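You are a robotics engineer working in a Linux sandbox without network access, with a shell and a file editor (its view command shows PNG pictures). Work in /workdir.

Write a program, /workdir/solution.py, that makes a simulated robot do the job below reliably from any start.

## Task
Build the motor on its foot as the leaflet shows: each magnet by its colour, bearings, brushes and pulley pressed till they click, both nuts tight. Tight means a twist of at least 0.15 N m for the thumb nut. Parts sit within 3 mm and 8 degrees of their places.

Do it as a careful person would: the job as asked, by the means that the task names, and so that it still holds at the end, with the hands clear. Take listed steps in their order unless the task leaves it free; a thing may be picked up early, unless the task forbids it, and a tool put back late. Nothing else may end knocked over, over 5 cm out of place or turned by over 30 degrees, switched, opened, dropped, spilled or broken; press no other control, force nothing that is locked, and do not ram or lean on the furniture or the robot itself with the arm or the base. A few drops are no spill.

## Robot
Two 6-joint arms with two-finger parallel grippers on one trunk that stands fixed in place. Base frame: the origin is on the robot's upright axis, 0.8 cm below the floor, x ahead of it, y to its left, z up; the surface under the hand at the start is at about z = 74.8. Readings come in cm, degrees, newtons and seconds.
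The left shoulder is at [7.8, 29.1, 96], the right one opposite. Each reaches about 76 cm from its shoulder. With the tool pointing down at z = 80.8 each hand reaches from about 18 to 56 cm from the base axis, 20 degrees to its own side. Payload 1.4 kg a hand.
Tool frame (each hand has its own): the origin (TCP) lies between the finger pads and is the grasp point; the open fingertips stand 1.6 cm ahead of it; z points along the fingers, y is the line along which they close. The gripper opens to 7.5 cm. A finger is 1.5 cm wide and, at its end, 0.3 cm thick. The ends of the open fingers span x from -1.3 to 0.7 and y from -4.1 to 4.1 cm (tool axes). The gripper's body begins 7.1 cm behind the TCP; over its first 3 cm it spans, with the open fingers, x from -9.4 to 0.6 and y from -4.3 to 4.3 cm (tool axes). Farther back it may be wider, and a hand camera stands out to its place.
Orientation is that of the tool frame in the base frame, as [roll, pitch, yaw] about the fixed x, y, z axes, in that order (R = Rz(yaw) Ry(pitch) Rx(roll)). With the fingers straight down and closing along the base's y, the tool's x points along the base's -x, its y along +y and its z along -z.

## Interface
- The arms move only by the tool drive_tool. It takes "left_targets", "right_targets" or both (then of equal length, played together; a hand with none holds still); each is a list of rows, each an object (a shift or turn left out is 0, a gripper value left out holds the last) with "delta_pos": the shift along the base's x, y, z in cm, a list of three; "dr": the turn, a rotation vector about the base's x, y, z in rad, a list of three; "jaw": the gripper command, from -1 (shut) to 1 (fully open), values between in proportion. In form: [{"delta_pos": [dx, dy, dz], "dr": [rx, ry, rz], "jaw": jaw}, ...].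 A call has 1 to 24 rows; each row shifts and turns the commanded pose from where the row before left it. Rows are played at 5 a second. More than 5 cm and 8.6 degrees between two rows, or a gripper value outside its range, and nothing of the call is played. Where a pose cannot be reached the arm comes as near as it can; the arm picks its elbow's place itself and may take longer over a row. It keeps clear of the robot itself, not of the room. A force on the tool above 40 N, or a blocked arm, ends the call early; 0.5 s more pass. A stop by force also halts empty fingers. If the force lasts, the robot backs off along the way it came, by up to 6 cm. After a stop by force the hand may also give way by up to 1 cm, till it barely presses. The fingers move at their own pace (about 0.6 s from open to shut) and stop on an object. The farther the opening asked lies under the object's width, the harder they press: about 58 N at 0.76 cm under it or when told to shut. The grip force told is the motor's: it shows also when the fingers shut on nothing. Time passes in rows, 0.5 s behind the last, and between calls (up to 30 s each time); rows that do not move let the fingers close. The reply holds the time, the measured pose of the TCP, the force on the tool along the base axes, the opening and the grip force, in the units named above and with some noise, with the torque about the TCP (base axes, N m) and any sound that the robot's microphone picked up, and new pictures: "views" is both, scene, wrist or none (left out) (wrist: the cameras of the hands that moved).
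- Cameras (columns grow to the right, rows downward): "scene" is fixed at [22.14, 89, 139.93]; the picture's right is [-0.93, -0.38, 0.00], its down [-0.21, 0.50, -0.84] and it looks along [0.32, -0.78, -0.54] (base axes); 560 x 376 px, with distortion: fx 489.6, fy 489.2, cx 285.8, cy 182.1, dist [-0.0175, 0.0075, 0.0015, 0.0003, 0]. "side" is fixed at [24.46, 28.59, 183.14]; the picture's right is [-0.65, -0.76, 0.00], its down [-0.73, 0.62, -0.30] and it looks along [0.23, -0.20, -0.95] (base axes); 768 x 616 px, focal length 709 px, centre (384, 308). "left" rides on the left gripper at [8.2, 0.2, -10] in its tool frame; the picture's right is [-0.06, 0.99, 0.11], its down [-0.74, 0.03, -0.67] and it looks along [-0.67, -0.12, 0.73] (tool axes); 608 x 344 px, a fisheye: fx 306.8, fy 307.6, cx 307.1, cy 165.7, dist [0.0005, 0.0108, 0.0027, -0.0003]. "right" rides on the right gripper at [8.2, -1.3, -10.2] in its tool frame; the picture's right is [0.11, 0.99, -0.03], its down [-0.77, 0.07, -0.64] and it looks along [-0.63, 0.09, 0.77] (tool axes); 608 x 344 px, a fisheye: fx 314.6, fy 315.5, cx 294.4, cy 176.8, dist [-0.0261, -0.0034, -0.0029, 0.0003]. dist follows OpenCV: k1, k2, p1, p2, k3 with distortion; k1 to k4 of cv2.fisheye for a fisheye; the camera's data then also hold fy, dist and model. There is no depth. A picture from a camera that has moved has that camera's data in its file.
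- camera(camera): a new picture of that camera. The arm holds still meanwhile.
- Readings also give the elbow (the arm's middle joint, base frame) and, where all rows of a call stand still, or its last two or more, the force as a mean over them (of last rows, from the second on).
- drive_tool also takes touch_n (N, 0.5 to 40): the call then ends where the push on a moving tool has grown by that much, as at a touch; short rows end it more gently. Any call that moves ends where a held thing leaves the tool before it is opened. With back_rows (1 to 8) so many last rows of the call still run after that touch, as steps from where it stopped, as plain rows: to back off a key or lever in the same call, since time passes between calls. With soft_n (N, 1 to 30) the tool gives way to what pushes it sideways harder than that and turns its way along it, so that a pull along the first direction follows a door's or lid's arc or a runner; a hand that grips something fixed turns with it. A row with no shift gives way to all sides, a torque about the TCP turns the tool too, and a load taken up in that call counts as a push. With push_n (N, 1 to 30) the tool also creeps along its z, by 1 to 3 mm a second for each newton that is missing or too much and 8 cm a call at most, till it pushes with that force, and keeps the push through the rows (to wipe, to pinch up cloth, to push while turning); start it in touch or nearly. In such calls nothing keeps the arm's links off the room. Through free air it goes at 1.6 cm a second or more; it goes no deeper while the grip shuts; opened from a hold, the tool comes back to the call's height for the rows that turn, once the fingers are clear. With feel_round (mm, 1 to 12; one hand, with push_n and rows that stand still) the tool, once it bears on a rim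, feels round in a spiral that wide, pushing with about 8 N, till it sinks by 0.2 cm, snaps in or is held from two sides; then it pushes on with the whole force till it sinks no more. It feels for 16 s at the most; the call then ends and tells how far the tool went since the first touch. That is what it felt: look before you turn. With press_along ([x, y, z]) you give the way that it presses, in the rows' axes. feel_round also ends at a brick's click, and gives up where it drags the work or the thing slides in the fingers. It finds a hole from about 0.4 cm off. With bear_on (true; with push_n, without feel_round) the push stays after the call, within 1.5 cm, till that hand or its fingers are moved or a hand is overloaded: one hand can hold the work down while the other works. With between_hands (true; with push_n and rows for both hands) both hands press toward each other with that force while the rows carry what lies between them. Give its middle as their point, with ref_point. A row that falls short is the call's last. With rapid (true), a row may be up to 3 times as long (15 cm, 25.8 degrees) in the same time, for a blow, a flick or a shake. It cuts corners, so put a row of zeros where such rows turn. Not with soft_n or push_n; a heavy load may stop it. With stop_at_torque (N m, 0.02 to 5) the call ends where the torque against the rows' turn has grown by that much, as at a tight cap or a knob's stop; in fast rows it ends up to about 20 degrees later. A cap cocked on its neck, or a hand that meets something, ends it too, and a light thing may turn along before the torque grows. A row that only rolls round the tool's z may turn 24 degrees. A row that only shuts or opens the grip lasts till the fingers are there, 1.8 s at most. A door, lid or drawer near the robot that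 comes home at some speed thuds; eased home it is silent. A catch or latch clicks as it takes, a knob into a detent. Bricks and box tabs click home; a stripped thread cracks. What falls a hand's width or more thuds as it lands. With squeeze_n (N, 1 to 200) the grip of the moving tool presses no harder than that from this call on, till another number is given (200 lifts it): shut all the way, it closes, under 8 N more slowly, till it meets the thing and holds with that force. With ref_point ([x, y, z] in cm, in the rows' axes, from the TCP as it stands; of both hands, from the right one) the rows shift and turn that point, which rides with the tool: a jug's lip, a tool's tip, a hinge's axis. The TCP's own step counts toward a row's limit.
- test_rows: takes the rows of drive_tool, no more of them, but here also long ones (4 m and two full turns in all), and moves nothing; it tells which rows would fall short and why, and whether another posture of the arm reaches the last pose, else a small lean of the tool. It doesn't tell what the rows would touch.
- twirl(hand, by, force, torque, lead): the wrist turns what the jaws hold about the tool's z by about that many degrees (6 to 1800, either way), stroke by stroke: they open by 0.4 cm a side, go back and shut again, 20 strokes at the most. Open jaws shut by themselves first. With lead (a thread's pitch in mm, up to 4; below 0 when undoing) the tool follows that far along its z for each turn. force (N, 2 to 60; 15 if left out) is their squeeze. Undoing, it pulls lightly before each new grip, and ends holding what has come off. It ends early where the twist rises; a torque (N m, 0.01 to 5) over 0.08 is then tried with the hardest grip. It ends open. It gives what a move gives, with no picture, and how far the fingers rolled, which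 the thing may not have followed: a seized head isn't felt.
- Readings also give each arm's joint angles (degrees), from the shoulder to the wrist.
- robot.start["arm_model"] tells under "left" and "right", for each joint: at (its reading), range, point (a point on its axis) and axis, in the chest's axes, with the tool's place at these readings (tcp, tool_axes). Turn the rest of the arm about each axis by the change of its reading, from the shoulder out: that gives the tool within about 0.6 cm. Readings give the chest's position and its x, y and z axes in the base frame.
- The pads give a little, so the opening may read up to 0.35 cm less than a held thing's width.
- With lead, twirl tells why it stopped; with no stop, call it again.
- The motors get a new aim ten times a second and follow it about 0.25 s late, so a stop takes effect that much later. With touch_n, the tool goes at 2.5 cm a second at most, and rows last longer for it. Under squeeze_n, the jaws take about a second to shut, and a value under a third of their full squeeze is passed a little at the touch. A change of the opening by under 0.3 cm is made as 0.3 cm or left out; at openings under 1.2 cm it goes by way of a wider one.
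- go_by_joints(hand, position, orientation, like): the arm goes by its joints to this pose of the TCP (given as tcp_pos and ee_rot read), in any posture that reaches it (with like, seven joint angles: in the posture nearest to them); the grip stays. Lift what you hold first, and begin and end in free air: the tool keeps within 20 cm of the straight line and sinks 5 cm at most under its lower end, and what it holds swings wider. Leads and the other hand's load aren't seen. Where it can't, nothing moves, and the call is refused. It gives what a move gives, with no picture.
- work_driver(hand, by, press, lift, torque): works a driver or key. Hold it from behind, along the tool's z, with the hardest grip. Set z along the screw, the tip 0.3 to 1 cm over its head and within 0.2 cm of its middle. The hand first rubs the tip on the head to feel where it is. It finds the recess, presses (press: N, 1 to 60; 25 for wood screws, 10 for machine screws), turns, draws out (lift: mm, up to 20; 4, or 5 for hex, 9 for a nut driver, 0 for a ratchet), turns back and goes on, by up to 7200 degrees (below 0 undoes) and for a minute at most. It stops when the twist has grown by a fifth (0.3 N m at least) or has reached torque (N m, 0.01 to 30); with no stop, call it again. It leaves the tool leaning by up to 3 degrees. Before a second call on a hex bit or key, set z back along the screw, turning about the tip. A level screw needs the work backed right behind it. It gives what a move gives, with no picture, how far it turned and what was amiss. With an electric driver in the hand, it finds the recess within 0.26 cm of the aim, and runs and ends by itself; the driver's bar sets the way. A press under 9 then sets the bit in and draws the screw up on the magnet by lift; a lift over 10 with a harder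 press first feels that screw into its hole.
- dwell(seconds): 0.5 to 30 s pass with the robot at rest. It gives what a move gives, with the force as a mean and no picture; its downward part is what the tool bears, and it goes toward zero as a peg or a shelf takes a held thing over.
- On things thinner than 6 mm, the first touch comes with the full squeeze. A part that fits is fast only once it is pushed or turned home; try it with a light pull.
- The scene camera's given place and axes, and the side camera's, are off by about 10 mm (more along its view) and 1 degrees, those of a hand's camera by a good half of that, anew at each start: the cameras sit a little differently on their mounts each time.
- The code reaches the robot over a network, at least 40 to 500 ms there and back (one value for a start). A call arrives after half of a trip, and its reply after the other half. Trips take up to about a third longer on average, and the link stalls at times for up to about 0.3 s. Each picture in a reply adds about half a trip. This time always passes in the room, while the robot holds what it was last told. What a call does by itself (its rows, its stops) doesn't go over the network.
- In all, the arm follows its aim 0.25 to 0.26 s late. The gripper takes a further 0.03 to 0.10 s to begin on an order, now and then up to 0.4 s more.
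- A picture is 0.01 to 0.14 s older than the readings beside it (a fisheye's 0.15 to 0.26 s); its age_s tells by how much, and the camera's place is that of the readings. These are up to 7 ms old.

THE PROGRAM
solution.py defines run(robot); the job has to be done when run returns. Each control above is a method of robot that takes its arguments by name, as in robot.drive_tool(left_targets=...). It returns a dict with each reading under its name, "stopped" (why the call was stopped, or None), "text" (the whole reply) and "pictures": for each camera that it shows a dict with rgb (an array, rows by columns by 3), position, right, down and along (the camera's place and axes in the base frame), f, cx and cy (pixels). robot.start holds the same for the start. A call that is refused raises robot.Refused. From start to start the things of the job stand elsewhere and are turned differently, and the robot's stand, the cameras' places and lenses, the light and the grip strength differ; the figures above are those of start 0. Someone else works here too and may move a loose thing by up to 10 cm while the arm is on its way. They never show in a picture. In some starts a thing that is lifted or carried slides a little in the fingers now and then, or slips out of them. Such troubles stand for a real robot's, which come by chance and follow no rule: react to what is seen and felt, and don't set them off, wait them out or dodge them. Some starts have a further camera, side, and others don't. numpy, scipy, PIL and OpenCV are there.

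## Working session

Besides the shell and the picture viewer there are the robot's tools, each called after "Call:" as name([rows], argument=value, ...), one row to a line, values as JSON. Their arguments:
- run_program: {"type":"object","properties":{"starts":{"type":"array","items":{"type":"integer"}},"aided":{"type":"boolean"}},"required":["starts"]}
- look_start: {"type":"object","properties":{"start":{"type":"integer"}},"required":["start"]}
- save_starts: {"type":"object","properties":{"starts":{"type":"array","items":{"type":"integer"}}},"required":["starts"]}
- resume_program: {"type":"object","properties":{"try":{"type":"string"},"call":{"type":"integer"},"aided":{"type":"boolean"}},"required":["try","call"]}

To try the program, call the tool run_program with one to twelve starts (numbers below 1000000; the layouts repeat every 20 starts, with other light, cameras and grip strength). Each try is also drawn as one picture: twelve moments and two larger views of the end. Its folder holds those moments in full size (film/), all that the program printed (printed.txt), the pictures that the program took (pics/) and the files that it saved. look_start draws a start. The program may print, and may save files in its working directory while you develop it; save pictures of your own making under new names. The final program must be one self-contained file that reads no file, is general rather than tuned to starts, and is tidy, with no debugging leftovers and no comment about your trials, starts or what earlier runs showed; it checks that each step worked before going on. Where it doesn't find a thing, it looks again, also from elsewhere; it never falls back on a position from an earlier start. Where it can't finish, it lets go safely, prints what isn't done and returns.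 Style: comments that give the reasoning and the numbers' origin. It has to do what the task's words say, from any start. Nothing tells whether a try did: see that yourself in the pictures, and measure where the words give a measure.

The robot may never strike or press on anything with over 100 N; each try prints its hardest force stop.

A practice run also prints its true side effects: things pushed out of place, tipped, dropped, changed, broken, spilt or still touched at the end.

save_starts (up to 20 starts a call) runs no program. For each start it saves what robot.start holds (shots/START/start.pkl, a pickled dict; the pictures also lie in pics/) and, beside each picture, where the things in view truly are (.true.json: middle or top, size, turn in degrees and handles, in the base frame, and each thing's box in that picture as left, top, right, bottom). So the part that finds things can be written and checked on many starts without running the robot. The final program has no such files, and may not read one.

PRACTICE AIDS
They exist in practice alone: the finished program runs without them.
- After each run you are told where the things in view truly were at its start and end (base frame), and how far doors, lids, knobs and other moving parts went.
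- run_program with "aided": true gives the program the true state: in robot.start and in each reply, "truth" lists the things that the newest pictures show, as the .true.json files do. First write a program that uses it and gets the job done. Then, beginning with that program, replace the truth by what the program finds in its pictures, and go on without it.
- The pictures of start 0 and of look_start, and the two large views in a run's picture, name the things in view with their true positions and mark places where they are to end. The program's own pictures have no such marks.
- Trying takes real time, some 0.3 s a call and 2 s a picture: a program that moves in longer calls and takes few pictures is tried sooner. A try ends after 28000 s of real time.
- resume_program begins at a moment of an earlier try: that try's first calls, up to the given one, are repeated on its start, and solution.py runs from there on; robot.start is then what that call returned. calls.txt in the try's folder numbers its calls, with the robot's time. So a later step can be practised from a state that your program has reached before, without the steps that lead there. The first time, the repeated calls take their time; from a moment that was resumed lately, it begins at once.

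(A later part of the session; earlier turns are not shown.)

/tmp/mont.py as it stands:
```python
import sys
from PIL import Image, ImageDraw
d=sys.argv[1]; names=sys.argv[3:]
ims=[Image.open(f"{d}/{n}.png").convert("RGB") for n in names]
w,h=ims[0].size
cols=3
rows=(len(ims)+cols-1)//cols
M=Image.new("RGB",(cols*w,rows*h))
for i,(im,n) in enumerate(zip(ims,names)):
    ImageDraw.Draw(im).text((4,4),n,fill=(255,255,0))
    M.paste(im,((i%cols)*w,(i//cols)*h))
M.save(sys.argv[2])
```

Call:
run_program(starts=[125,128,131,134,135,136,137])

```text
start 125: the program ran to its end; ended at 2823 s after 1941 calls; force stops 0; side effects: none; picture: runs/044_start125/film.png
truly, at the start (base frame, cm): motor foot middle [57.8, -8.0, 78.2], turned -93.0 degrees; copper armature middle [64.2, 2.3, 78.8], turned 172.0 degrees; brass spacer middle [45.9, -7.4, 74.1], turned -150.0 degrees; steel motor can middle [51.2, 18.9, 76.6], turned 160.0 degrees; end shield middle [36.4, 10.1, 74.3], turned -24.0 degrees; cooling fan middle [40.2, -4.7, 74.7], turned 163.0 degrees; ball bearing middle [47.5, -11.7, 74.1], turned -97.0 degrees; red magnet middle [69.1, 11.4, 74.4], turned -85.0 degrees; blue magnet middle [58.3, 38.4, 74.4], turned 65.0 degrees; ball bearing middle [50.1, -17.8, 74.1], turned 143.0 degrees; yellow carbon brush middle [65.1, -20.7, 74.1], turned -56.0 degrees; yellow carbon brush middle [68.7, -26.3, 74.1], turned 73.0 degrees; thumb nut middle [52.5, 29.2, 74.3], turned -46.0 degrees; thumb nut middle [51.9, -39.7, 74.3], turned -62.0 degrees; black pulley middle [54.8, -35.1, 74.4], turned -80.0 degrees; parts block middle [53.8, -23.3, 74.9], turned -138.0 degrees
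truly, at the end (base frame, cm): motor foot middle [35.4, 0.0, 78.2], turned -179.0 degrees; copper armature middle [35.4, 0.0, 80.5], turned -151.0 degrees; brass spacer middle [35.4, 0.0, 80.6], turned -164.0 degrees; steel motor can middle [35.4, 0.1, 78.1], turned -124.0 degrees; end shield middle [35.4, 0.1, 81.6], turned 0.0 degrees; cooling fan middle [35.4, 0.0, 83.5], turned 176.0 degrees; ball bearing middle [35.4, 0.1, 82.2], turned 145.0 degrees; red magnet middle [35.4, 1.6, 77.3], turned -179.0 degrees; blue magnet middle [35.5, -1.6, 77.3], turned -178.0 degrees; ball bearing middle [35.4, 0.0, 75.7], turned 98.0 degrees; yellow carbon brush middle [35.4, -1.8, 81.6], turned -179.0 degrees; yellow carbon brush middle [35.4, 1.9, 81.6], turned 0.0 degrees; thumb nut middle [31.8, 0.0, 82.4], turned -167.0 degrees; thumb nut middle [39.1, 0.1, 82.4], turned -71.0 degrees; black pulley middle [35.4, 0.0, 85.1], turned -42.0 degrees; parts block middle [53.8, -23.3, 74.9], turned -138.0 degrees
The motor is built.

start 128: the program ran to its end; ended at 3152 s after 1713 calls; force stops 0; side effects: none; picture: runs/044_start128/film.png
truly, at the start (base frame, cm): motor foot middle [56.9, -5.8, 79.5], turned -126.0 degrees; copper armature middle [45.3, -15.1, 80.2], turned 80.0 degrees; brass spacer middle [53.3, 8.7, 75.1], turned -103.0 degrees; steel motor can middle [40.8, 31.7, 77.8], turned -108.0 degrees; end shield middle [45.1, 14.8, 75.3], turned -83.0 degrees; cooling fan middle [52.3, -40.3, 75.7], turned -138.0 degrees; ball bearing middle [52.0, -20.2, 75.1], turned -180.0 degrees; red magnet middle [60.8, 36.4, 75.4], turned 126.0 degrees; blue magnet middle [59.3, 24.5, 75.4], turned 37.0 degrees; ball bearing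 middle [32.3, -14.7, 75.1], turned -75.0 degrees; yellow carbon brush middle [55.0, -33.0, 75.1], turned -138.0 degrees; yellow carbon brush middle [66.9, -34.8, 75.1], turned 140.0 degrees; thumb nut middle [50.5, -27.1, 75.3], turned 113.0 degrees; thumb nut middle [64.2, 7.5, 75.3], turned 138.0 degrees; black pulley middle [40.9, 3.9, 75.4], turned 54.0 degrees
truly, at the end (base frame, cm): motor foot middle [35.8, 0.7, 79.5], turned -7.0 degrees; copper armature middle [35.7, 0.6, 82.0], turned 47.0 degrees; brass spacer middle [35.7, 0.7, 82.1], turned -130.0 degrees; steel motor can middle [35.7, 0.6, 79.4], turned -164.0 degrees; end shield middle [35.8, 0.6, 83.2], turned -7.0 degrees; cooling fan middle [35.8, 0.6, 85.2], turned -15.0 degrees; ball bearing middle [35.8, 0.6, 83.8], turned -73.0 degrees; red magnet middle [35.6, -1.0, 78.5], turned -6.0 degrees; blue magnet middle [36.0, 2.4, 78.5], turned -6.0 degrees; ball bearing middle [35.8, 0.7, 76.8], turned -134.0 degrees; yellow carbon brush middle [35.5, -1.4, 83.2], turned 172.0 degrees; yellow carbon brush middle [36.0, 2.6, 83.2], turned -8.0 degrees; thumb nut middle [31.8, 1.2, 84.0], turned -127.0 degrees; thumb nut middle [39.7, 0.2, 84.0], turned -130.0 degrees; black pulley middle [35.7, 0.6, 87.0], turned 46.0 degrees; parts block middle [63.3, -22.9, 75.9], turned -86.0 degrees
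The motor is built.

start 131: the program ran to its end; ended at 3092 s after 1781 calls; force stops 0; side effects: none; picture: runs/044_start131/film.png
truly, at the start (base frame, cm): motor foot middle [49.1, 15.6, 78.2], turned -1.0 degrees; copper armature middle [35.1, -1.8, 78.9], turned -85.0 degrees; brass spacer middle [42.6, 3.3, 73.7], turned 43.0 degrees; steel motor can middle [51.4, 37.3, 76.5], turned -136.0 degrees; end shield middle [45.3, 55.7, 73.9], turned 138.0 degrees; cooling fan middle [35.7, -8.3, 74.3], turned -71.0 degrees; ball bearing middle [48.8, -10.8, 73.7], turned -155.0 degrees; red magnet middle [35.6, 17.7, 74.0], turned -124.0 degrees; blue magnet middle [41.6, 30.2, 74.0], turned 42.0 degrees; ball bearing middle [45.7, -19.9, 73.7], turned -93.0 degrees; yellow carbon brush middle [65.1, 3.1, 73.7], turned 70.0 degrees; yellow carbon brush middle [55.5, -9.9, 73.7], turned -12.0 degrees; thumb nut middle [32.5, 35.1, 73.9], turned 135.0 degrees; thumb nut middle [41.7, -22.2, 73.9], turned -179.0 degrees; black pulley middle [29.2, 24.2, 74.0], turned -80.0 degrees
truly, at the end (base frame, cm): motor foot middle [32.9, 12.3, 78.2], turned -19.0 degrees; copper armature middle [32.8, 12.2, 80.8], turned -50.0 degrees; brass spacer middle [32.8, 12.3, 80.9], turned 106.0 degrees; steel motor can middle [32.8, 12.3, 78.2], turned -109.0 degrees; end shield middle [32.8, 12.2, 82.1], turned 161.0 degrees; cooling fan middle [32.8, 12.2, 84.1], turned -141.0 degrees; ball bearing middle [32.9, 12.3, 75.5], turned 75.0 degrees; red magnet middle [32.3, 10.6, 77.2], turned -18.0 degrees; blue magnet middle [33.4, 13.9, 77.2], turned -19.0 degrees; ball bearing middle [32.8, 12.2, 82.7], turned -111.0 degrees; yellow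 carbon brush middle [33.5, 14.1, 82.1], turned -18.0 degrees; yellow carbon brush middle [32.1, 10.3, 82.1], turned 160.0 degrees; thumb nut middle [36.7, 10.9, 82.9], turned -146.0 degrees; thumb nut middle [29.0, 13.6, 82.9], turned 47.0 degrees; black pulley middle [32.8, 12.2, 85.9], turned -168.0 degrees
The motor is built.

start 134: the program ran to its end; ended at 3055 s after 1916 calls; force stops 0; side effects: none; picture: runs/044_start134/film.png
truly, at the start (base frame, cm): motor foot middle [57.8, 1.3, 79.6], turned -43.0 degrees; copper armature middle [29.1, -2.3, 80.3], turned -129.0 degrees; brass spacer middle [63.5, -8.0, 75.0], turned -136.0 degrees; steel motor can middle [62.5, 40.3, 77.8], turned 32.0 degrees; end shield middle [32.9, 12.1, 75.2], turned 106.0 degrees; cooling fan middle [59.9, 15.6, 75.6], turned 109.0 degrees; ball bearing middle [37.5, -2.5, 75.0], turned -152.0 degrees; red magnet middle [49.3, 20.1, 75.3], turned -32.0 degrees; blue magnet middle [58.3, 24.5, 75.3], turned 162.0 degrees; ball bearing middle [51.2, -25.0, 75.0], turned 7.0 degrees; yellow carbon brush middle [60.8, -11.8, 75.0], turned 75.0 degrees; yellow carbon brush middle [51.9, -9.5, 75.6], turned -119.0 degrees; thumb nut middle [42.8, 30.6, 75.2], turned -119.0 degrees; thumb nut middle [39.4, -7.2, 75.2], turned 129.0 degrees; black pulley middle [40.8, -20.8, 75.3], turned -24.0 degrees; parts block middle [51.3, -13.3, 75.8], turned -96.0 degrees
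truly, at the end (base frame, cm): motor foot middle [37.6, 9.2, 79.6], turned -4.0 degrees; copper armature middle [37.6, 9.2, 82.2], turned -76.0 degrees; brass spacer middle [37.7, 9.2, 82.3], turned 32.0 degrees; steel motor can middle [37.6, 9.2, 79.5], turned 1.0 degrees; end shield middle [37.6, 9.2, 83.5], turned 176.0 degrees; cooling fan middle [37.6, 9.2, 85.6], turned 48.0 degrees; ball bearing middle [37.6, 9.2, 76.8], turned -117.0 degrees; red magnet middle [37.5, 7.4, 78.6], turned -4.0 degrees; blue magnet middle [37.8, 11.1, 78.6], turned -2.0 degrees; ball bearing middle [37.6, 9.2, 84.1], turned -4.0 degrees; yellow carbon brush middle [37.7, 11.3, 83.5], turned -5.0 degrees; yellow carbon brush middle [37.5, 7.1, 83.5], turned 177.0 degrees; thumb nut middle [33.5, 9.5, 84.4], turned 168.0 degrees; thumb nut middle [41.8, 9.0, 84.4], turned 36.0 degrees; black pulley middle [37.6, 9.2, 87.5], turned 0.0 degrees; parts block middle [51.3, -13.4, 75.8], turned -96.0 degrees
Trouble: the spacer isn't where it was.
The motor is built.

start 135: the program ran to its end; ended at 3381 s after 2053 calls; force stops 0; side effects: none; picture: runs/044_start135/film.png
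truly, at the start (base frame, cm): motor foot middle [53.8, 0.2, 78.8], turned -56.0 degrees; copper armature middle [61.1, 20.4, 79.5], turned -14.0 degrees; brass spacer middle [40.8, -11.8, 74.3], turned -159.0 degrees; steel motor can middle [34.3, 19.3, 77.1], turned 105.0 degrees; end shield middle [35.2, -7.0, 74.6], turned 73.0 degrees; cooling fan middle [38.3, 36.1, 74.9], turned -82.0 degrees; ball bearing middle [50.5, -22.0, 74.3], turned -82.0 degrees; red magnet middle [44.2, 21.5, 74.7], turned -49.0 degrees; blue magnet middle [38.3, 27.7, 74.7], turned -17.0 degrees; ball bearing middle [42.0, -24.4, 74.3], turned -18.0 degrees; yellow carbon brush middle [58.6, -12.1, 74.9], turned -42.0 degrees; yellow carbon brush middle [59.8, -21.9, 76.2], turned 96.0 degrees; thumb nut middle [46.1, -8.6, 74.6], turned 1.0 degrees; thumb nut middle [42.5, -0.7, 74.6], turned 165.0 degrees; black pulley middle [56.2, 36.2, 74.6], turned 164.0 degrees; parts block middle [59.3, -16.8, 75.1], turned -84.0 degrees
truly, at the end (base frame, cm): motor foot middle [35.3, 6.2, 78.8], turned -2.0 degrees; copper armature middle [35.2, 6.2, 81.3], turned -54.0 degrees; brass spacer middle [35.2, 6.2, 81.4], turned -131.0 degrees; steel motor can middle [35.2, 6.2, 78.7], turned 71.0 degrees; end shield middle [35.2, 6.2, 82.6], turned 178.0 degrees; cooling fan middle [35.2, 6.2, 84.6], turned -81.0 degrees; ball bearing middle [35.2, 6.2, 83.1], turned -8.0 degrees; red magnet middle [35.2, 4.5, 77.8], turned -3.0 degrees; blue magnet middle [35.3, 8.0, 77.8], turned -3.0 degrees; ball bearing middle [35.3, 6.2, 76.1], turned 45.0 degrees; yellow carbon brush middle [35.3, 8.2, 82.6], turned -4.0 degrees; yellow carbon brush middle [35.1, 4.2, 82.6], turned 178.0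 degrees; thumb nut middle [39.3, 6.1, 83.4], turned -50.0 degrees; thumb nut middle [31.3, 6.4, 83.4], turned 72.0 degrees; black pulley middle [35.2, 6.2, 86.4], turned -163.0 degrees; parts block middle [61.1, -17.7, 75.1], turned -89.0 degrees
Trouble: the fingers missed the nut.
The motor is built.

start 136: the program ran to its end; ended at 11937 s after 5793 calls; force stops 0; side effects: none; picture: runs/044_start136/film.png
truly, at the start (base frame, cm): motor foot middle [52.2, -8.4, 79.0], turned 105.0 degrees; copper armature middle [36.6, -3.7, 79.7], turned 94.0 degrees; brass spacer middle [51.4, -44.9, 74.4], turned 85.0 degrees; steel motor can middle [42.7, 33.4, 77.3], turned 146.0 degrees; end shield middle [67.7, 8.0, 74.7], turned 92.0 degrees; cooling fan middle [61.4, 11.5, 75.1], turned 58.0 degrees; ball bearing middle [48.6, -25.0, 74.4], turned 157.0 degrees; red magnet middle [40.4, 7.5, 74.8], turned -176.0 degrees; blue magnet middle [53.6, 5.0, 74.8], turned -103.0 degrees; ball bearing middle [35.0, -28.1, 74.4], turned -65.0 degrees; yellow carbon brush middle [58.9, -25.3, 76.4], turned 116.0 degrees; yellow carbon brush middle [60.8, -29.2, 76.4], turned 110.0 degrees; thumb nut middle [38.4, -40.3, 74.7], turned 41.0 degrees; thumb nut middle [33.1, -10.4, 74.7], turned -118.0 degrees; black pulley middle [66.9, 37.3, 74.8], turned 11.0 degrees; parts block middle [58.5, -24.5, 75.3], turned -64.0 degrees
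truly, at the end (base frame, cm): motor foot middle [36.3, -0.3, 79.0], turned -178.0 degrees; copper armature middle [41.7, -31.9, 79.8], turned 8.0 degrees; brass spacer middle [51.4, -44.9, 74.4], turned 85.0 degrees; steel motor can middle [42.7, 33.4, 77.3], turned 146.0 degrees; end shield middle [67.7, 8.0, 74.7], turned 92.0 degrees; cooling fan middle [61.4, 11.5, 75.1], turned 58.0 degrees; ball bearing middle [36.3, -0.3, 76.2], turned -154.0 degrees; red magnet middle [43.6, 10.0, 74.8], turned -115.0 degrees; blue magnet middle [53.6, 5.0, 74.8], turned -103.0 degrees; ball bearing middle [35.5, 0.0, 77.1], turned 129.0 degrees; yellow carbon brush middle [58.9, -25.3, 76.4], turned 116.0 degrees; yellow carbon brush middle [60.8, -29.2, 76.4], turned 110.0 degrees; thumb nut middle [38.4, -40.3, 74.7], turned 41.0 degrees; thumb nut middle [33.1, -10.4, 74.7], turned -118.0 degrees; black pulley middle [66.9, 37.3, 74.8], turned 11.0 degrees; parts block middle [58.5, -24.5, 75.3], turned -64.0 degrees
Trouble: the foot slipped out.
Trouble: the bearing slipped out.
Trouble: the bearing slipped out.
Trouble: the bearing doesn't go in.
Trouble: the bearing doesn't go in.
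Trouble: the bearing doesn't go in.
Trouble: the bearing doesn't go in.
Trouble: the bearing doesn't go in.
Trouble: the bearing doesn't go in.
Trouble: the bearing doesn't go in.
Trouble: the bearing doesn't go in.
Trouble: the bearing doesn't go in.
Trouble: the right arm finds no free way.
Trouble: the bearing doesn't go in.
Trouble: the bearing doesn't go in.
Trouble: the bearing doesn't go in.
Trouble: the bearing doesn't go in.
Trouble: the bearing doesn't go in.
Trouble: the bearing doesn't click.
Not done: the lower bearing; the red magnet; the blue magnet; the armature; the spacer; the can; the shield; the upper bearing; the first brush; the second brush; the first nut; the second nut; tightening the nuts; the fan; the pulley.

start 137: the program ran to its end; ended at 3222 s after 1656 calls; force stops 0; side effects: none; picture: runs/044_start137/film.png
truly, at the start (base frame, cm): motor foot middle [53.1, 5.4, 78.0], turned 95.0 degrees; copper armature middle [37.5, 5.4, 78.7], turned 121.0 degrees; brass spacer middle [35.8, -22.9, 73.6], turned 169.0 degrees; steel motor can middle [31.6, 20.0, 76.3], turned 155.0 degrees; end shield middle [67.4, 45.3, 73.9], turned -1.0 degrees; cooling fan middle [52.7, 33.9, 74.2], turned -161.0 degrees; ball bearing middle [42.3, -4.3, 73.6], turned -38.0 degrees; red magnet middle [65.0, 22.2, 74.0], turned 176.0 degrees; blue magnet middle [55.5, 23.8, 74.0], turned -67.0 degrees; ball bearing middle [37.2, 14.1, 73.6], turned -118.0 degrees; yellow carbon brush middle [68.3, -10.0, 73.6], turned -18.0 degrees; yellow carbon brush middle [59.7, -19.1, 75.5], turned 101.0 degrees; thumb nut middle [45.8, -12.7, 73.9], turned 10.0 degrees; thumb nut middle [52.1, -19.2, 73.9], turned 77.0 degrees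; black pulley middle [44.7, 27.1, 73.9], turned -70.0 degrees
truly, at the end (base frame, cm): motor foot middle [36.2, 1.0, 78.0], turned 179.0 degrees; copper armature middle [36.2, 0.9, 80.5], turned -168.0 degrees; brass spacer middle [36.3, 0.9, 80.5], turned 176.0 degrees; steel motor can middle [36.2, 0.9, 77.9], turned -155.0 degrees; end shield middle [36.2, 0.9, 81.7], turned -1.0 degrees; cooling fan middle [36.2, 0.9, 83.6], turned -130.0 degrees; ball bearing middle [36.2, 0.9, 82.2], turned -72.0 degrees; red magnet middle [36.3, 2.7, 77.0], turned 177.0 degrees; blue magnet middle [36.2, -0.8, 77.0], turned -180.0 degrees; ball bearing middle [36.2, 1.0, 75.3], turned -155.0 degrees; yellow carbon brush middle [36.2, -1.0, 81.6], turned 177.0 degrees; yellow carbon brush middle [36.3, 2.9, 81.6], turned 180.0 degrees; thumb nut middle [32.3, 1.0, 82.5], turned -75.0 degrees; thumb nut middle [40.1, 0.9, 82.5], turned -22.0 degrees; black pulley middle [36.2, 0.9, 85.4], turned -72.0 degrees; parts block middle [58.7, -14.3, 74.4], turned -79.0 degrees
Trouble: the blue magnet didn't stay where it was set down.
The motor is built.
```

```bash
cd /workdir; ls runs/044_start136/pics | grep png | sort -n | awk -F_ '$1>=60 && $1<520' | sed 's/.png//; s/_left/L/; s/_right/R/' | tr '\n' ' '; echo; sed -n '/def enter/,$p' src/k_fitter.py | grep -v "say(\|# dbg$\|snap("; sed -n '/def fit_armature/,/def free_hands/p' src/m_job.py | grep -v "say(\|# dbg$\|snap("
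```

```text
061R 067R 071R 079R 083L 086L 094L 098L 106L 112R 115R 152R 159L 164R 166L 168R 173R 176R 198R 206L 210R 213L 215R 219R 222R 229R 234R 236R 239L 241R 253L 257R 259L 261R 263L 265R 269L 271R 276L 278L 281L 284L 286L 288L 290L 292L 294L 298R 300R 303R 305R 307R 310R 312R 314R 316R 319L 322R 324L 326R 329L 331R 335L 337R 340L 342R 344L 347R 350L 352R 355L 358R 363R 366R 372R 378L 380R 382L 384R 387L 389R 392L 394R 400L 403L 406L 409L 411L 413L 415L 418L 420L 423R 426R 429R 431R 433R 435R 438R 440R 443R 446L 448R 451L 453R 456L 458R 461L 463R 468L 470R 472L 474R 476L 479R 483L 486R 489L 492L 
    def enter(self, arm, gate, target, depth, seat, guided):
        """Leads the held part into an opening, and on to a seat if there is one; gate() is its pose at the mouth.

        The shoulder alone lowers it most exactly, but on a slant, for which a part that is guided already has little room.
        """
        def is_in():
            self.look_at_motor(arm, 0.1)
            sunk = gate()[:3, 3] - arm.held.T[:3, 3]
            return sunk[2] > depth and np.linalg.norm(sunk[:2]) < 0.6

        # Should the measurement be off, the later aims lie about one play's width to each side.
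        for k, shift in enumerate(((0, 0), (0, 0), (0.09, 0), (-0.09, 0), (0, 0.09), (0, -0.09))):
            self.offer(arm, lambda: shifted(gate(), [*shift, 0]), target, care=0.07 if guided else 0.04, plumb=guided and k != 1)
            if not is_in():
                arm.wiggle()
                if not is_in():
                    continue
            if seat is None or self.sink(arm, seat) < 0.5:
                return
        raise Failure(f"the {arm.held.kind} doesn't go in")

    def sink(self, arm, seat):
        """Slides the held part down its guide to a pose; returns how far above that it ends.

        Each cm that it is kept from going makes some 10 N, so the stages only grow while it does go.
        """
        height, stage, stuck = arm.held.T[2, 3] - seat[2, 3], 0.8, 0
        while stuck < 3:
            before, way = height, min(stage, height + 0.25)
            self.slide(arm, -way * UP, 0.5, free=False)
            if stuck:
                arm.wiggle()
            self.look_at_motor(arm, 0.1)
            height = arm.held.T[2, 3] - seat[2, 3]
            if height < 0.25:
                break
            stage, stuck = (2.5 * stage, stuck) if before - height > 0.4 * way else (1.2, stuck + 1)
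        return height

    def bear_down(self, arm, point, most=32):
        """Pushes down, harder and harder, at a point of the tool till something snaps home.

        Push fits take up to 25 N, and the joints' friction a few more; beyond that, fingertips slide off.
        """
        arm.push_point, touch, clicks = point, arm.q, arm.clicks
        try:
            for force in range(5, most + 1, 3):
                if arm.play([touch] * 3, push=-force * UP) or arm.clicks > clicks:
                    break
            arm.grip()
        finally:
            arm.push_point = TIP

    def press(self, body, height, opening):
        """Presses down on a part's top with the fingertips till something clicks."""
        tools = downward(body.world([0, 0, height]), np.arange(-180, 180, 5))
        costs = np.array([rating(self.room, arm, tools, opening, body) + travel(arm, arm.kin.solve(tools)[0]) / 10
                          for arm in self.arms])
        if np.isinf(costs.min()):
            raise Failure(f"no hand can press the {body.kind}")
        side, k = np.unravel_index(costs.argmin(), costs.shape)
        arm, T = self.arms[side], tools[k]
        if travel(arm, arm.kin.solve(T)[0]) > 8:
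            # Till the camera has set the hand right, the fingers stand well clear of the shaft between them.
            self.go(arm, shifted(T, 1.5 * UP), 2.5 * opening)
            self.look_at_motor(arm)
            arm.trim(shifted(T, 1.5 * UP), across=0.15, along=0.4)
        arm.grip(opening)
        self.glide(arm, shifted(T, 1.3 * UP), shifted(T, 0.5 * UP))
        self.look_at_motor(arm)
        way = arm.sinking(TIP) / arm.sinking(TIP)[2]
        arm.trim(shifted(T, 0.4 * way), across=0.07, along=0.2)
        self.lower(arm, (arm.tool() - T)[2, 3] + 0.3)
        if np.linalg.norm(apply(arm.tool() - T, TIP)) < 1.2:
            self.bear_down(arm, TIP)
        self.slide(arm, 2 * UP)

    def click_home(self, body, seat, clicks, height, opening):
        """Presses on a part that stands in its seat's mouth till there are more clicks, and counts it to the motor."""
        body.T = shifted(seat(), 0.15 * UP)
        for _ in range(3):
            if self.clicks() <= clicks:
                self.press(body, height, opening)
        if self.clicks() <= clicks:
            if body.kind in TWO_ENDED and body.kind in self.last_seen:
                # Its ends look alike, but it only clicks one way up; and while it was lost it may have turned over.
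                body.tried, body.T = True, reversed_pose(body, body.T)
            raise Failure(f"the {body.kind} doesn't click")
        body.T = seat()
        self.motor.append(body)

    def clicks(self):
        return sum(arm.clicks for arm in self.arms)

    def verify(self, arm, body, seat):
        """Sees with both cameras that a part which was let go sits in its place, and counts it to the motor."""
        for fresh in (False, True):
            body.T, views = seat, []
            for each in (arm, arm.other):
                view = self.watch(each, [body], body.middle(), views, body.shape.radius) if fresh else self.look_at_motor(each)
                views.append(view)
            fit = widening_fit([body], views, (spread(1.5, 0.12), spread(5, 0.5)), self.room.without(body), 0.3)
            miss = fit.twist @ np.kron(np.eye(2), seat[:3, :3])
            # The task allows 3 mm and 8 degrees.
            askew = math.degrees(np.linalg.norm(miss[:2] if is_round(body) else miss[:3]))
            if fit.support > 0.2 and np.linalg.norm(miss[3:]) < 0.3 and askew < 8:
                # The can and the shield have less play in their seats than the measurement has.
                body.T = seat if body.kind in ("can", "shield") else body.T
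                self.motor.append(body)
                return
        if fit.support < 0.25:
            self.forget(body)
        raise Failure(f"the {body.kind} doesn't sit in its place")
    def fit_armature(self):
        """Its core goes between the magnets first, then its shaft's stub into the bearing."""
        arm, body, seat = self.bring("armature", spun(self.on("foot", z=1.8)), 2.7)
        self.lead(arm, seat, "foot", 0, 0, 4.5)
        self.lead(arm, seat, "foot", 0, 0, 2.5, depth=0.05, home=True, guided=True)
        self.let_go(arm, 2.2, 4.5)
        self.verify(arm, body, seat())

    def onto_shaft(self, kind, height):
        arm, body, seat = self.bring(kind, spun(self.on("armature", z=height)), SHAFT_TOP - height)
        self.lead(arm, seat, "armature", 0, 0, SHAFT_TOP, home=True)
        return arm, body, pose(seat()[:3, :3], self.on("armature", z=height)[:3, 3])

    def fit_spacer(self):
        arm, body, seat = self.onto_shaft("spacer", 5.08)
        self.let_go(arm, 1.4, 6)
        self.verify(arm, body, seat)

    def fit_can(self):
        """It passes the shaft with room to spare, then goes over the armature's disc and over the magnets."""
        arm, body, seat = self.bring("can", spun(self.on("foot", z=1.6)), 10.8)
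        self.glide(arm, shifted(seat() @ inverse(arm.hold), 7.3 * self.scale * UP), step=1.2)
        self.look_at_motor(arm)
        self.lead(arm, seat, "armature", 0, 0, 5.08)
        self.lead(arm, seat, "foot", 0, 0, 6.0, home=True)
        self.let_go(arm, 2, 7)
        self.verify(arm, body, seat())

    def fit_shield(self):
        """It goes onto the shaft first, and from 3.3 cm above its seat onto the studs."""
        arm, body, seat = self.bring("shield", spun(self.on("foot", z=7.78), 2), 4.9)
        self.lead(arm, lambda: shifted(seat(), 3.3 * self.scale * UP), "armature", 0, 0, SHAFT_TOP, home=True)
        # The shield draws the shaft upright, but for the play in its hole.
        for kind, height in (("armature", 1.8), ("spacer", 6.88)):
            self.fitted(kind).T = self.on("foot", z=height)
        self.lead(arm, seat, "foot", 0, 0, STUD_TOP, home=True)
        self.let_go(arm, 2, 5)
        self.verify(arm, body, seat())
        self.sway = 0.7

    def fit_upper_bearing(self):
        clicks = self.clicks()
        arm, body, _ = self.onto_shaft("bearing", 7.1)
        self.let_go(arm, 0.6, 1.5)
        self.click_home(body, lambda: self.on("shield", z=0.84), clicks, 0.8, 1.3)
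        self.sway = 0.25

    def fit_brush(self, y):
        def liking(arm, tools):
            # The shaft would just fit between the fingers, but they would catch on it as they come down.
            clear = self.fitted("armature").distance(placed(tools, FINGER_BALLS * [1, 0, 1, 1])[..., :3]).min(1)
            return np.where(clear < 0.2, np.inf, needed_lean(arm, tools) + np.interp(clear, [0.2, 0.9], [15, 0]))

        arm, body, seat = self.bring("brush", spun(self.on("shield", y=y, z=-0.82), 2), 1.67, liking)
        clicks = self.clicks()
        self.lead(arm, lambda: shifted(seat(), 0.15 * UP), "shield", 0, y, 0.85, home=True)
        self.bear_down(arm, apply(arm.hold, UP), 26)
        self.let_go(arm, 0.6, 4)
        self.click_home(body, seat, clicks, 2.95, 0.0)

    def stroke(self, arm, nut, x):
        """The headings between which a hand can turn about a stud without touching anything but its nut."""
        headings = np.arange(-200, 201, 5.0)
        tools = downward(self.motor[0].world([x, 0, NUT_GRIP]), headings)
        free = np.isfinite(rating(self.room, arm, tools, NUT_OPENING, nut, -2))
        runs = [list(group) for good, group in itertools.groupby(range(len(free)), free.__getitem__) if good]
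        longest = max(runs, key=len, default=[0])
        return headings[longest[-1]], headings[longest[0]]

    def swing(self, arm, point, start, end, **options):
        headings = np.linspace(heading(arm, start), end, int(abs(end - start) / 7.5) + 2)[1:]
        if arm.follow(list(arm.kin.solve(downward(point, headings))[0]), 5.0, **options):
            raise Failure("the hand was stopped as it turned")

    def gap_under(self, nut):
        return self.fitted("shield").local(nut.T[:3, 3])[2] - 0.85

    def measure_nut(self, nut, views):
        """Fits the nut's height on its stud, and tells whether it shows there."""
        fit = widening_fit([nut], views, [spread(0, (0, 0, far)) for far in (0.1, 0.3)], self.room.without(nut), 0.35)
        nut.T = shifted(nut.T, -min(self.gap_under(nut), 0) * UP)
        return fit.support > 0.2

    def take_nut(self, arm, nut, T):
        """Comes down to pose T and shuts the fingers. They pass the nut with 6 mm to spare, so they are centred above it."""
        if abs(apply(T - arm.tool(), TIP) @ T[:3, 1]) > 0.25:
            arm.trim(shifted(T, 1.5 * UP), across=0.2, along=0.5, tilt=4, tries=2)
        self.glide(arm, T)
        arm.trim(T, across=0.2, along=0.15, tilt=4, tries=2)
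        arm.grip(0)
        if arm.width < 1.2:
            self.slide(arm, 1.5 * UP, jaw=NUT_OPENING)
            if not self.measure_nut(nut, [self.look_at_motor(arm, 0.1)]):
                self.motor.remove(nut)
                self.forget(nut)
            raise Failure("the fingers missed the nut")

    def turn_nut(self, nut, twist, gap=-np.inf):
        """Runs a nut down, stroke by stroke, till it resists with a twist (N m) or only a gap is left under it."""
        x = math.copysign(STUD, self.motor[0].local(nut.T[:3, 3])[0])
        # The hand with the longest stroke takes over, unless the one that holds the nut has two thirds of that.
        arm = max(self.arms, key=lambda arm: np.subtract(*self.stroke(arm, nut, x)) * (1.5 if arm.held else 1))
        first, last = self.stroke(arm, nut, x)
        if arm.other.held:
            self.let_go(arm.other, 1.2, 2)
        if first - last < 45:
            raise Failure("there is no room to turn the nut")
        self.park(arm.other)
        if not arm.held:
            self.go(arm, downward(nut.world([0, 0, 2]), [first])[0], NUT_OPENING)
            self.look_at_motor(arm)
        seen = False
        for _ in range(int(4000 / (first - last))):                # the 5 mm of thread take seven turns
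            left = self.gap_under(nut)
            if left < gap and seen:
                return
            if not arm.held:
                self.take_nut(arm, nut, downward(nut.world([0, 0, 0.5]), [first])[0])
            arm.held, felt = None, 0.0
            now = start = heading(arm, first)
            while now > last and felt < twist:
                # From loose to tight takes only some 30 degrees, so near the end the twist is read at short intervals.
                to = max(last, now - (360 if left > 0.25 else 20 if felt < 0.1 else 8))
                self.swing(arm, nut.world([0, 0, 0.5]), now, to, free=False, push=-3 * UP)
                now, felt = to, arm.torque[2] - arm.band(arm.q)[5] * STIFFNESS[5]       # less the wrist's own friction
            arm.grip(NUT_OPENING)
            self.slide(arm, 1.5 * UP)
            views = [self.look_at_motor(arm, 0.1)]
            if felt < twist:
                self.swing(arm, nut.world([0, 0, 2]), now, first)
                views.append(self.look_at_motor(arm))
            nut.T = self.on("foot", x, 0, self.motor[0].local(nut.T[:3, 3])[2] - 0.075 * (start - now) / 360)
            seen = self.measure_nut(nut, views)
            if felt >= twist:
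                return
        raise Failure("the nut doesn't come tight")

    def nut_on(self, x):
        return next((body for body in self.motor if body.kind == "nut" and x * self.motor[0].local(body.T[:3, 3])[0] > 0), None)

    def start_nut(self, x):
        """Puts a nut on its stud and runs it down nearly to the shield. Tightened alone, it would lever the shield up."""
        if not self.nut_on(x):
            strokes = {arm: self.stroke(arm, None, x) for arm in self.arms}

            def liking(arm, tools):
                first, last = strokes[arm]
                return (lean(tools) / 4) ** 2 + (200 / (first - last + 1)) ** 2 + 8 + 8 * tools[:, :3, 0] @ compass(first - 10)[0]

            arm, nut, seat = self.bring("nut", spun(self.on("foot", x, 0, 9.15)), 0.4, liking)
            self.lead(arm, seat, "foot", x, 0, STUD_TOP)
            self.motor.append(nut)
        self.turn_nut(self.nut_on(x), 0.15, 0.14)

    def tighten_nuts(self):
        """Snugs both nuts, then tightens them in turn. The task asks for 0.15 N m, and the reading may be 0.1 off."""
        for twist in (0.1, 0.25, 0.25):
            for x in (-STUD, STUD):
                if not self.nut_on(x):
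                    self.start_nut(x)
                self.turn_nut(self.nut_on(x), twist)

    def fit_fan(self):
        arm, body, seat = self.onto_shaft("fan", 7.6)
        self.let_go(arm, 0.7, 3.5)
        self.verify(arm, body, seat @ pose(about(UP, signed_angle(seat[:3, 0], body.T[:3, 0], UP))))

    def fit_pulley(self):
        clicks = self.clicks()
        arm, body, _ = self.onto_shaft("pulley", 9.85)
        self.bear_down(arm, apply(arm.hold, 0.7 * UP), 29)
        self.let_go(arm, 1, 3)
        self.click_home(body, lambda: self.on("armature", z=9.7), clicks, 1.4, 1.3)

    def free_hands(self):
```

Call:
save_starts(starts=[136])

```text
shots/136: start.pkl, pics/000_scene.true.json, pics/000_right.true.json, pics/000_left.true.json, pics/000_side.true.json
```

```bash
cd /workdir && python3 /tmp/mont.py runs/044_start136/pics /tmp/m.png 198R 2>/dev/null; python3 /tmp/mont.py runs/044_start136/pics /tmp/m.png 229_right 241_right 253_left 257_right 259_left 261_right 372_right 384_right 394_right; ls -la --time-style=full-iso runs/044_start136/pics | awk 'NR%400==5{print $7,$9}' | sort | head -14; sed -n '/def aim/,/def enter/p' src/k_fitter.py | grep -v "say(\|# dbg$\|snap("; sed -n '/^SHAPES/,/^class Body/p' src/d_shapes.py
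```

```text
00:00:00.000000000 000_left.png
00:00:00.000000000 1522_right.png
00:00:00.000000000 2341_right.png
00:00:00.000000000 2910_left.png
00:00:00.000000000 3552_left.png
00:00:00.000000000 4294_left.png
00:00:00.000000000 5032_right.png
00:00:00.000000000 834_right.png
    def aim(self, arm, goal, point, care, plumb):
        """Sets the held part plumb over the pose goal(), or so that the shoulder alone lowers it there. Returns its height."""
        inside, tilt = apply(arm.hold, point), 1.0 if arm.held.shape.radius > 4 else 2.0
        # Each correction scatters by about as much as is asked for, so the demand is eased from one to the next.
        for patience in (0.8, 1.1, 1.4, 1.8, 2.4, np.inf):
            T = goal()
            if is_round(arm.held):
                T = T @ pose(about(UP, signed_angle(T[:3, 0], arm.held.T[:3, 0], T[:3, 2])))
            T, way = T @ inverse(arm.hold), UP if plumb else arm.sinking(inside) / arm.sinking(inside)[2]
            miss, askew = apply(arm.tool(), inside) - apply(T, inside), np.degrees(difference(arm.tool(), T)[:3])
            height, before = miss[2], arm.q
            if max(np.linalg.norm(miss - way * height) / care, np.linalg.norm(askew) / tilt, abs(height - 0.5) / 0.2) < patience:
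                break
            if height < 0.15 or np.linalg.norm(miss - way * 0.45) > 0.5:
                self.glide(arm, shifted(T, 1.3 * UP), shifted(T, 0.5 * way), free=height > 0.15)
            else:
                arm.trim(shifted(T, way * np.clip(height, 0.35, 0.6)), inside, across=care, along=0.2, tilt=tilt, tries=2)
            if arm.q is before:
                break
            self.look_at_motor(arm)
        return height

    def sight(self, arm, target, point):
        """Measures, with both cameras, the held part and the loose part that it is to go onto."""
        body, reach, hold = arm.held, max(3.0, arm.held.shape.radius), arm.hold
        views, loose = [self.look_at_motor(arm, 0.05)], [body] + [target] * (target.kind == "armature" and self.sway > 0.3)
        for outlook in range(3):
            arm.hold, body.T = hold, arm.tool() @ hold
            views.append(self.watch(arm.other, [body, target], apply(body.T, point), views, reach, stay=not outlook))
            doubts = [np.linalg.inv(insights(self.room, views, each, apply(body.T, point), reach)) for each in loose]
            vague = math.sqrt(max(doubt[:2, :2].trace() for doubt in doubts))
            fit = self.measure_hold(arm, views)
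            # A part mostly stays within a millimetre of where it was taken, so more than that needs a second witness.
            if vague < 0.08 and fit.support > 0.33 and (outlook or np.linalg.norm(fit.twist[3:]) < 0.22):
                break
        if fit.support < 0.27:
            raise Failure(f"the {body.kind} isn't held as it was taken")
        if target.kind == "armature":
            if self.sway < 1:
                target.T = pose(None, self.motor[0].world([0, 0, self.motor[0].local(target.T[:3, 3])[2]]))
            basis = spread((self.sway, self.sway, 0), (0.02 * self.sway, 0.02 * self.sway, 0.05))
            fit = Fit([target], views, basis, self.room.without(target), rounds=4, pivot=target.T[:3, 3])  # dbg=

    def offer(self, arm, gate, target, point=(0, 0, 0), care=0.04, beyond=0.7, plumb=False):
        """Measures and aims the held part above the pose gate(), and lowers it to some cm beyond that."""
        self.glide(arm, *(shifted(gate() @ inverse(arm.hold), height * UP) for height in (1.3, 0.7)))
        self.sight(arm, target, point)
        depth = self.aim(arm, gate, point, care, plumb) + beyond
        if plumb:
            self.slide(arm, -depth * UP, 0.3, free=False)
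        else:
            self.lower(arm, depth, apply(arm.hold, point))

    def enter(self, arm, gate, target, depth, seat, guided):
SHAPES = {
    "foot": Shape(
        Prism("dark", 0, 0.3, oblong(9.0, 5.0)), Prism("dark", 0.3, 1.18, oblong(12.34, 8.34)),
        Prism("red", 1.18, 1.2, oblong(4.08, 0.82, 0, -3.54)), Prism("blue", 1.18, 1.2, oblong(4.08, 0.82, 0, 3.54)),
        Prism("light", 1.18, 1.53, circle(2.9)), Prism("light", 1.53, 2.17, circle(1.77), circle(1.29)),
        Prism("light", 1.53, 2.17, sector(1.7, 2.59, 0, 26)), Prism("light", 1.53, 2.17, sector(1.7, 2.59, 180, 26)),
        Prism("steel", 1.18, 9.55, circle(0.23, STUD)), Prism("steel", 1.18, 9.55, circle(0.23, -STUD))),
    "bearing": Shape(Prism("steel", 0, 0.8, circle(1.19), circle(0.44)), Prism("orange", -0.01, 0.81, circle(1.0), circle(0.64))),
    "red magnet": Shape(Prism("red", 0, 4.4, sector(1.97, 2.55, 90, 58))),
    "blue magnet": Shape(Prism("blue", 0, 4.4, sector(1.97, 2.55, 90, 58))),
    "armature": Shape(
        Prism("steel", 0, 10.88, circle(0.39)), Prism("copper", 1.1, 4.7, circle(1.4)), Prism("steel", 1.5, 4.1, circle(1.66)),
        Prism("copper", 4.7, 5.08, circle(2.33))),
    "spacer": Shape(Prism("brass", 0, 0.8, circle(0.79), circle(0.43))),
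    "can": Shape(Prism("steel", 0, 6.2, circle(2.89), circle(2.65))),
    "shield": Shape(
        Prism("light", 0, 0.85, hull(circle(2.9), circle(0.9, STUD), circle(0.9, -STUD)), circle(0.48), circle(0.29, STUD),
              circle(0.29, -STUD), oblong(0.84, 0.65, 0, WINDOW), oblong(0.84, 0.65, 0, -WINDOW)),
        Prism("light", 0.85, 1.28, circle(1.43), circle(1.23))),
    "brush": Shape(Prism("dark", 0, 1.72, oblong(0.8, 0.56)), Prism("yellow", 1.72, 2.95, oblong(1.18, 0.8))),
    "nut": Shape(Prism("brass", 0, 0.4, circle(0.6), circle(0.28)), Prism("brass", 0.4, 1.3, circle(1.08), circle(0.28))),
    "fan": Shape(
        Prism("cream", 0, 2.0, circle(0.92), circle(0.42)), Prism("cream", 0.8, 1.0, circle(2.5), circle(0.6)),
        *[Prism("cream", 1.0, 1.8, oblong(1.7, 0.19, 1.64, 0, 45 * k)) for k in range(8)]),
    "pulley": Shape(
        Prism("dark", 0, 0.2, circle(1.2), circle(0.6)), Prism("dark", 0, 1.4, circle(0.85), circle(0.43)),
        Prism("dark", 1.2, 1.4, circle(1.2), circle(0.6))),
    "block": Shape(
        Prism("wood", 0, 0.6, oblong(14.0, 5.0)),
        Prism("wood", 0, 2.4, oblong(15.0, 6.0), circle(1.75, POCKET), *(oblong(0.9, 0.7, x) for x in SLOTS))),
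}


class Body:
```

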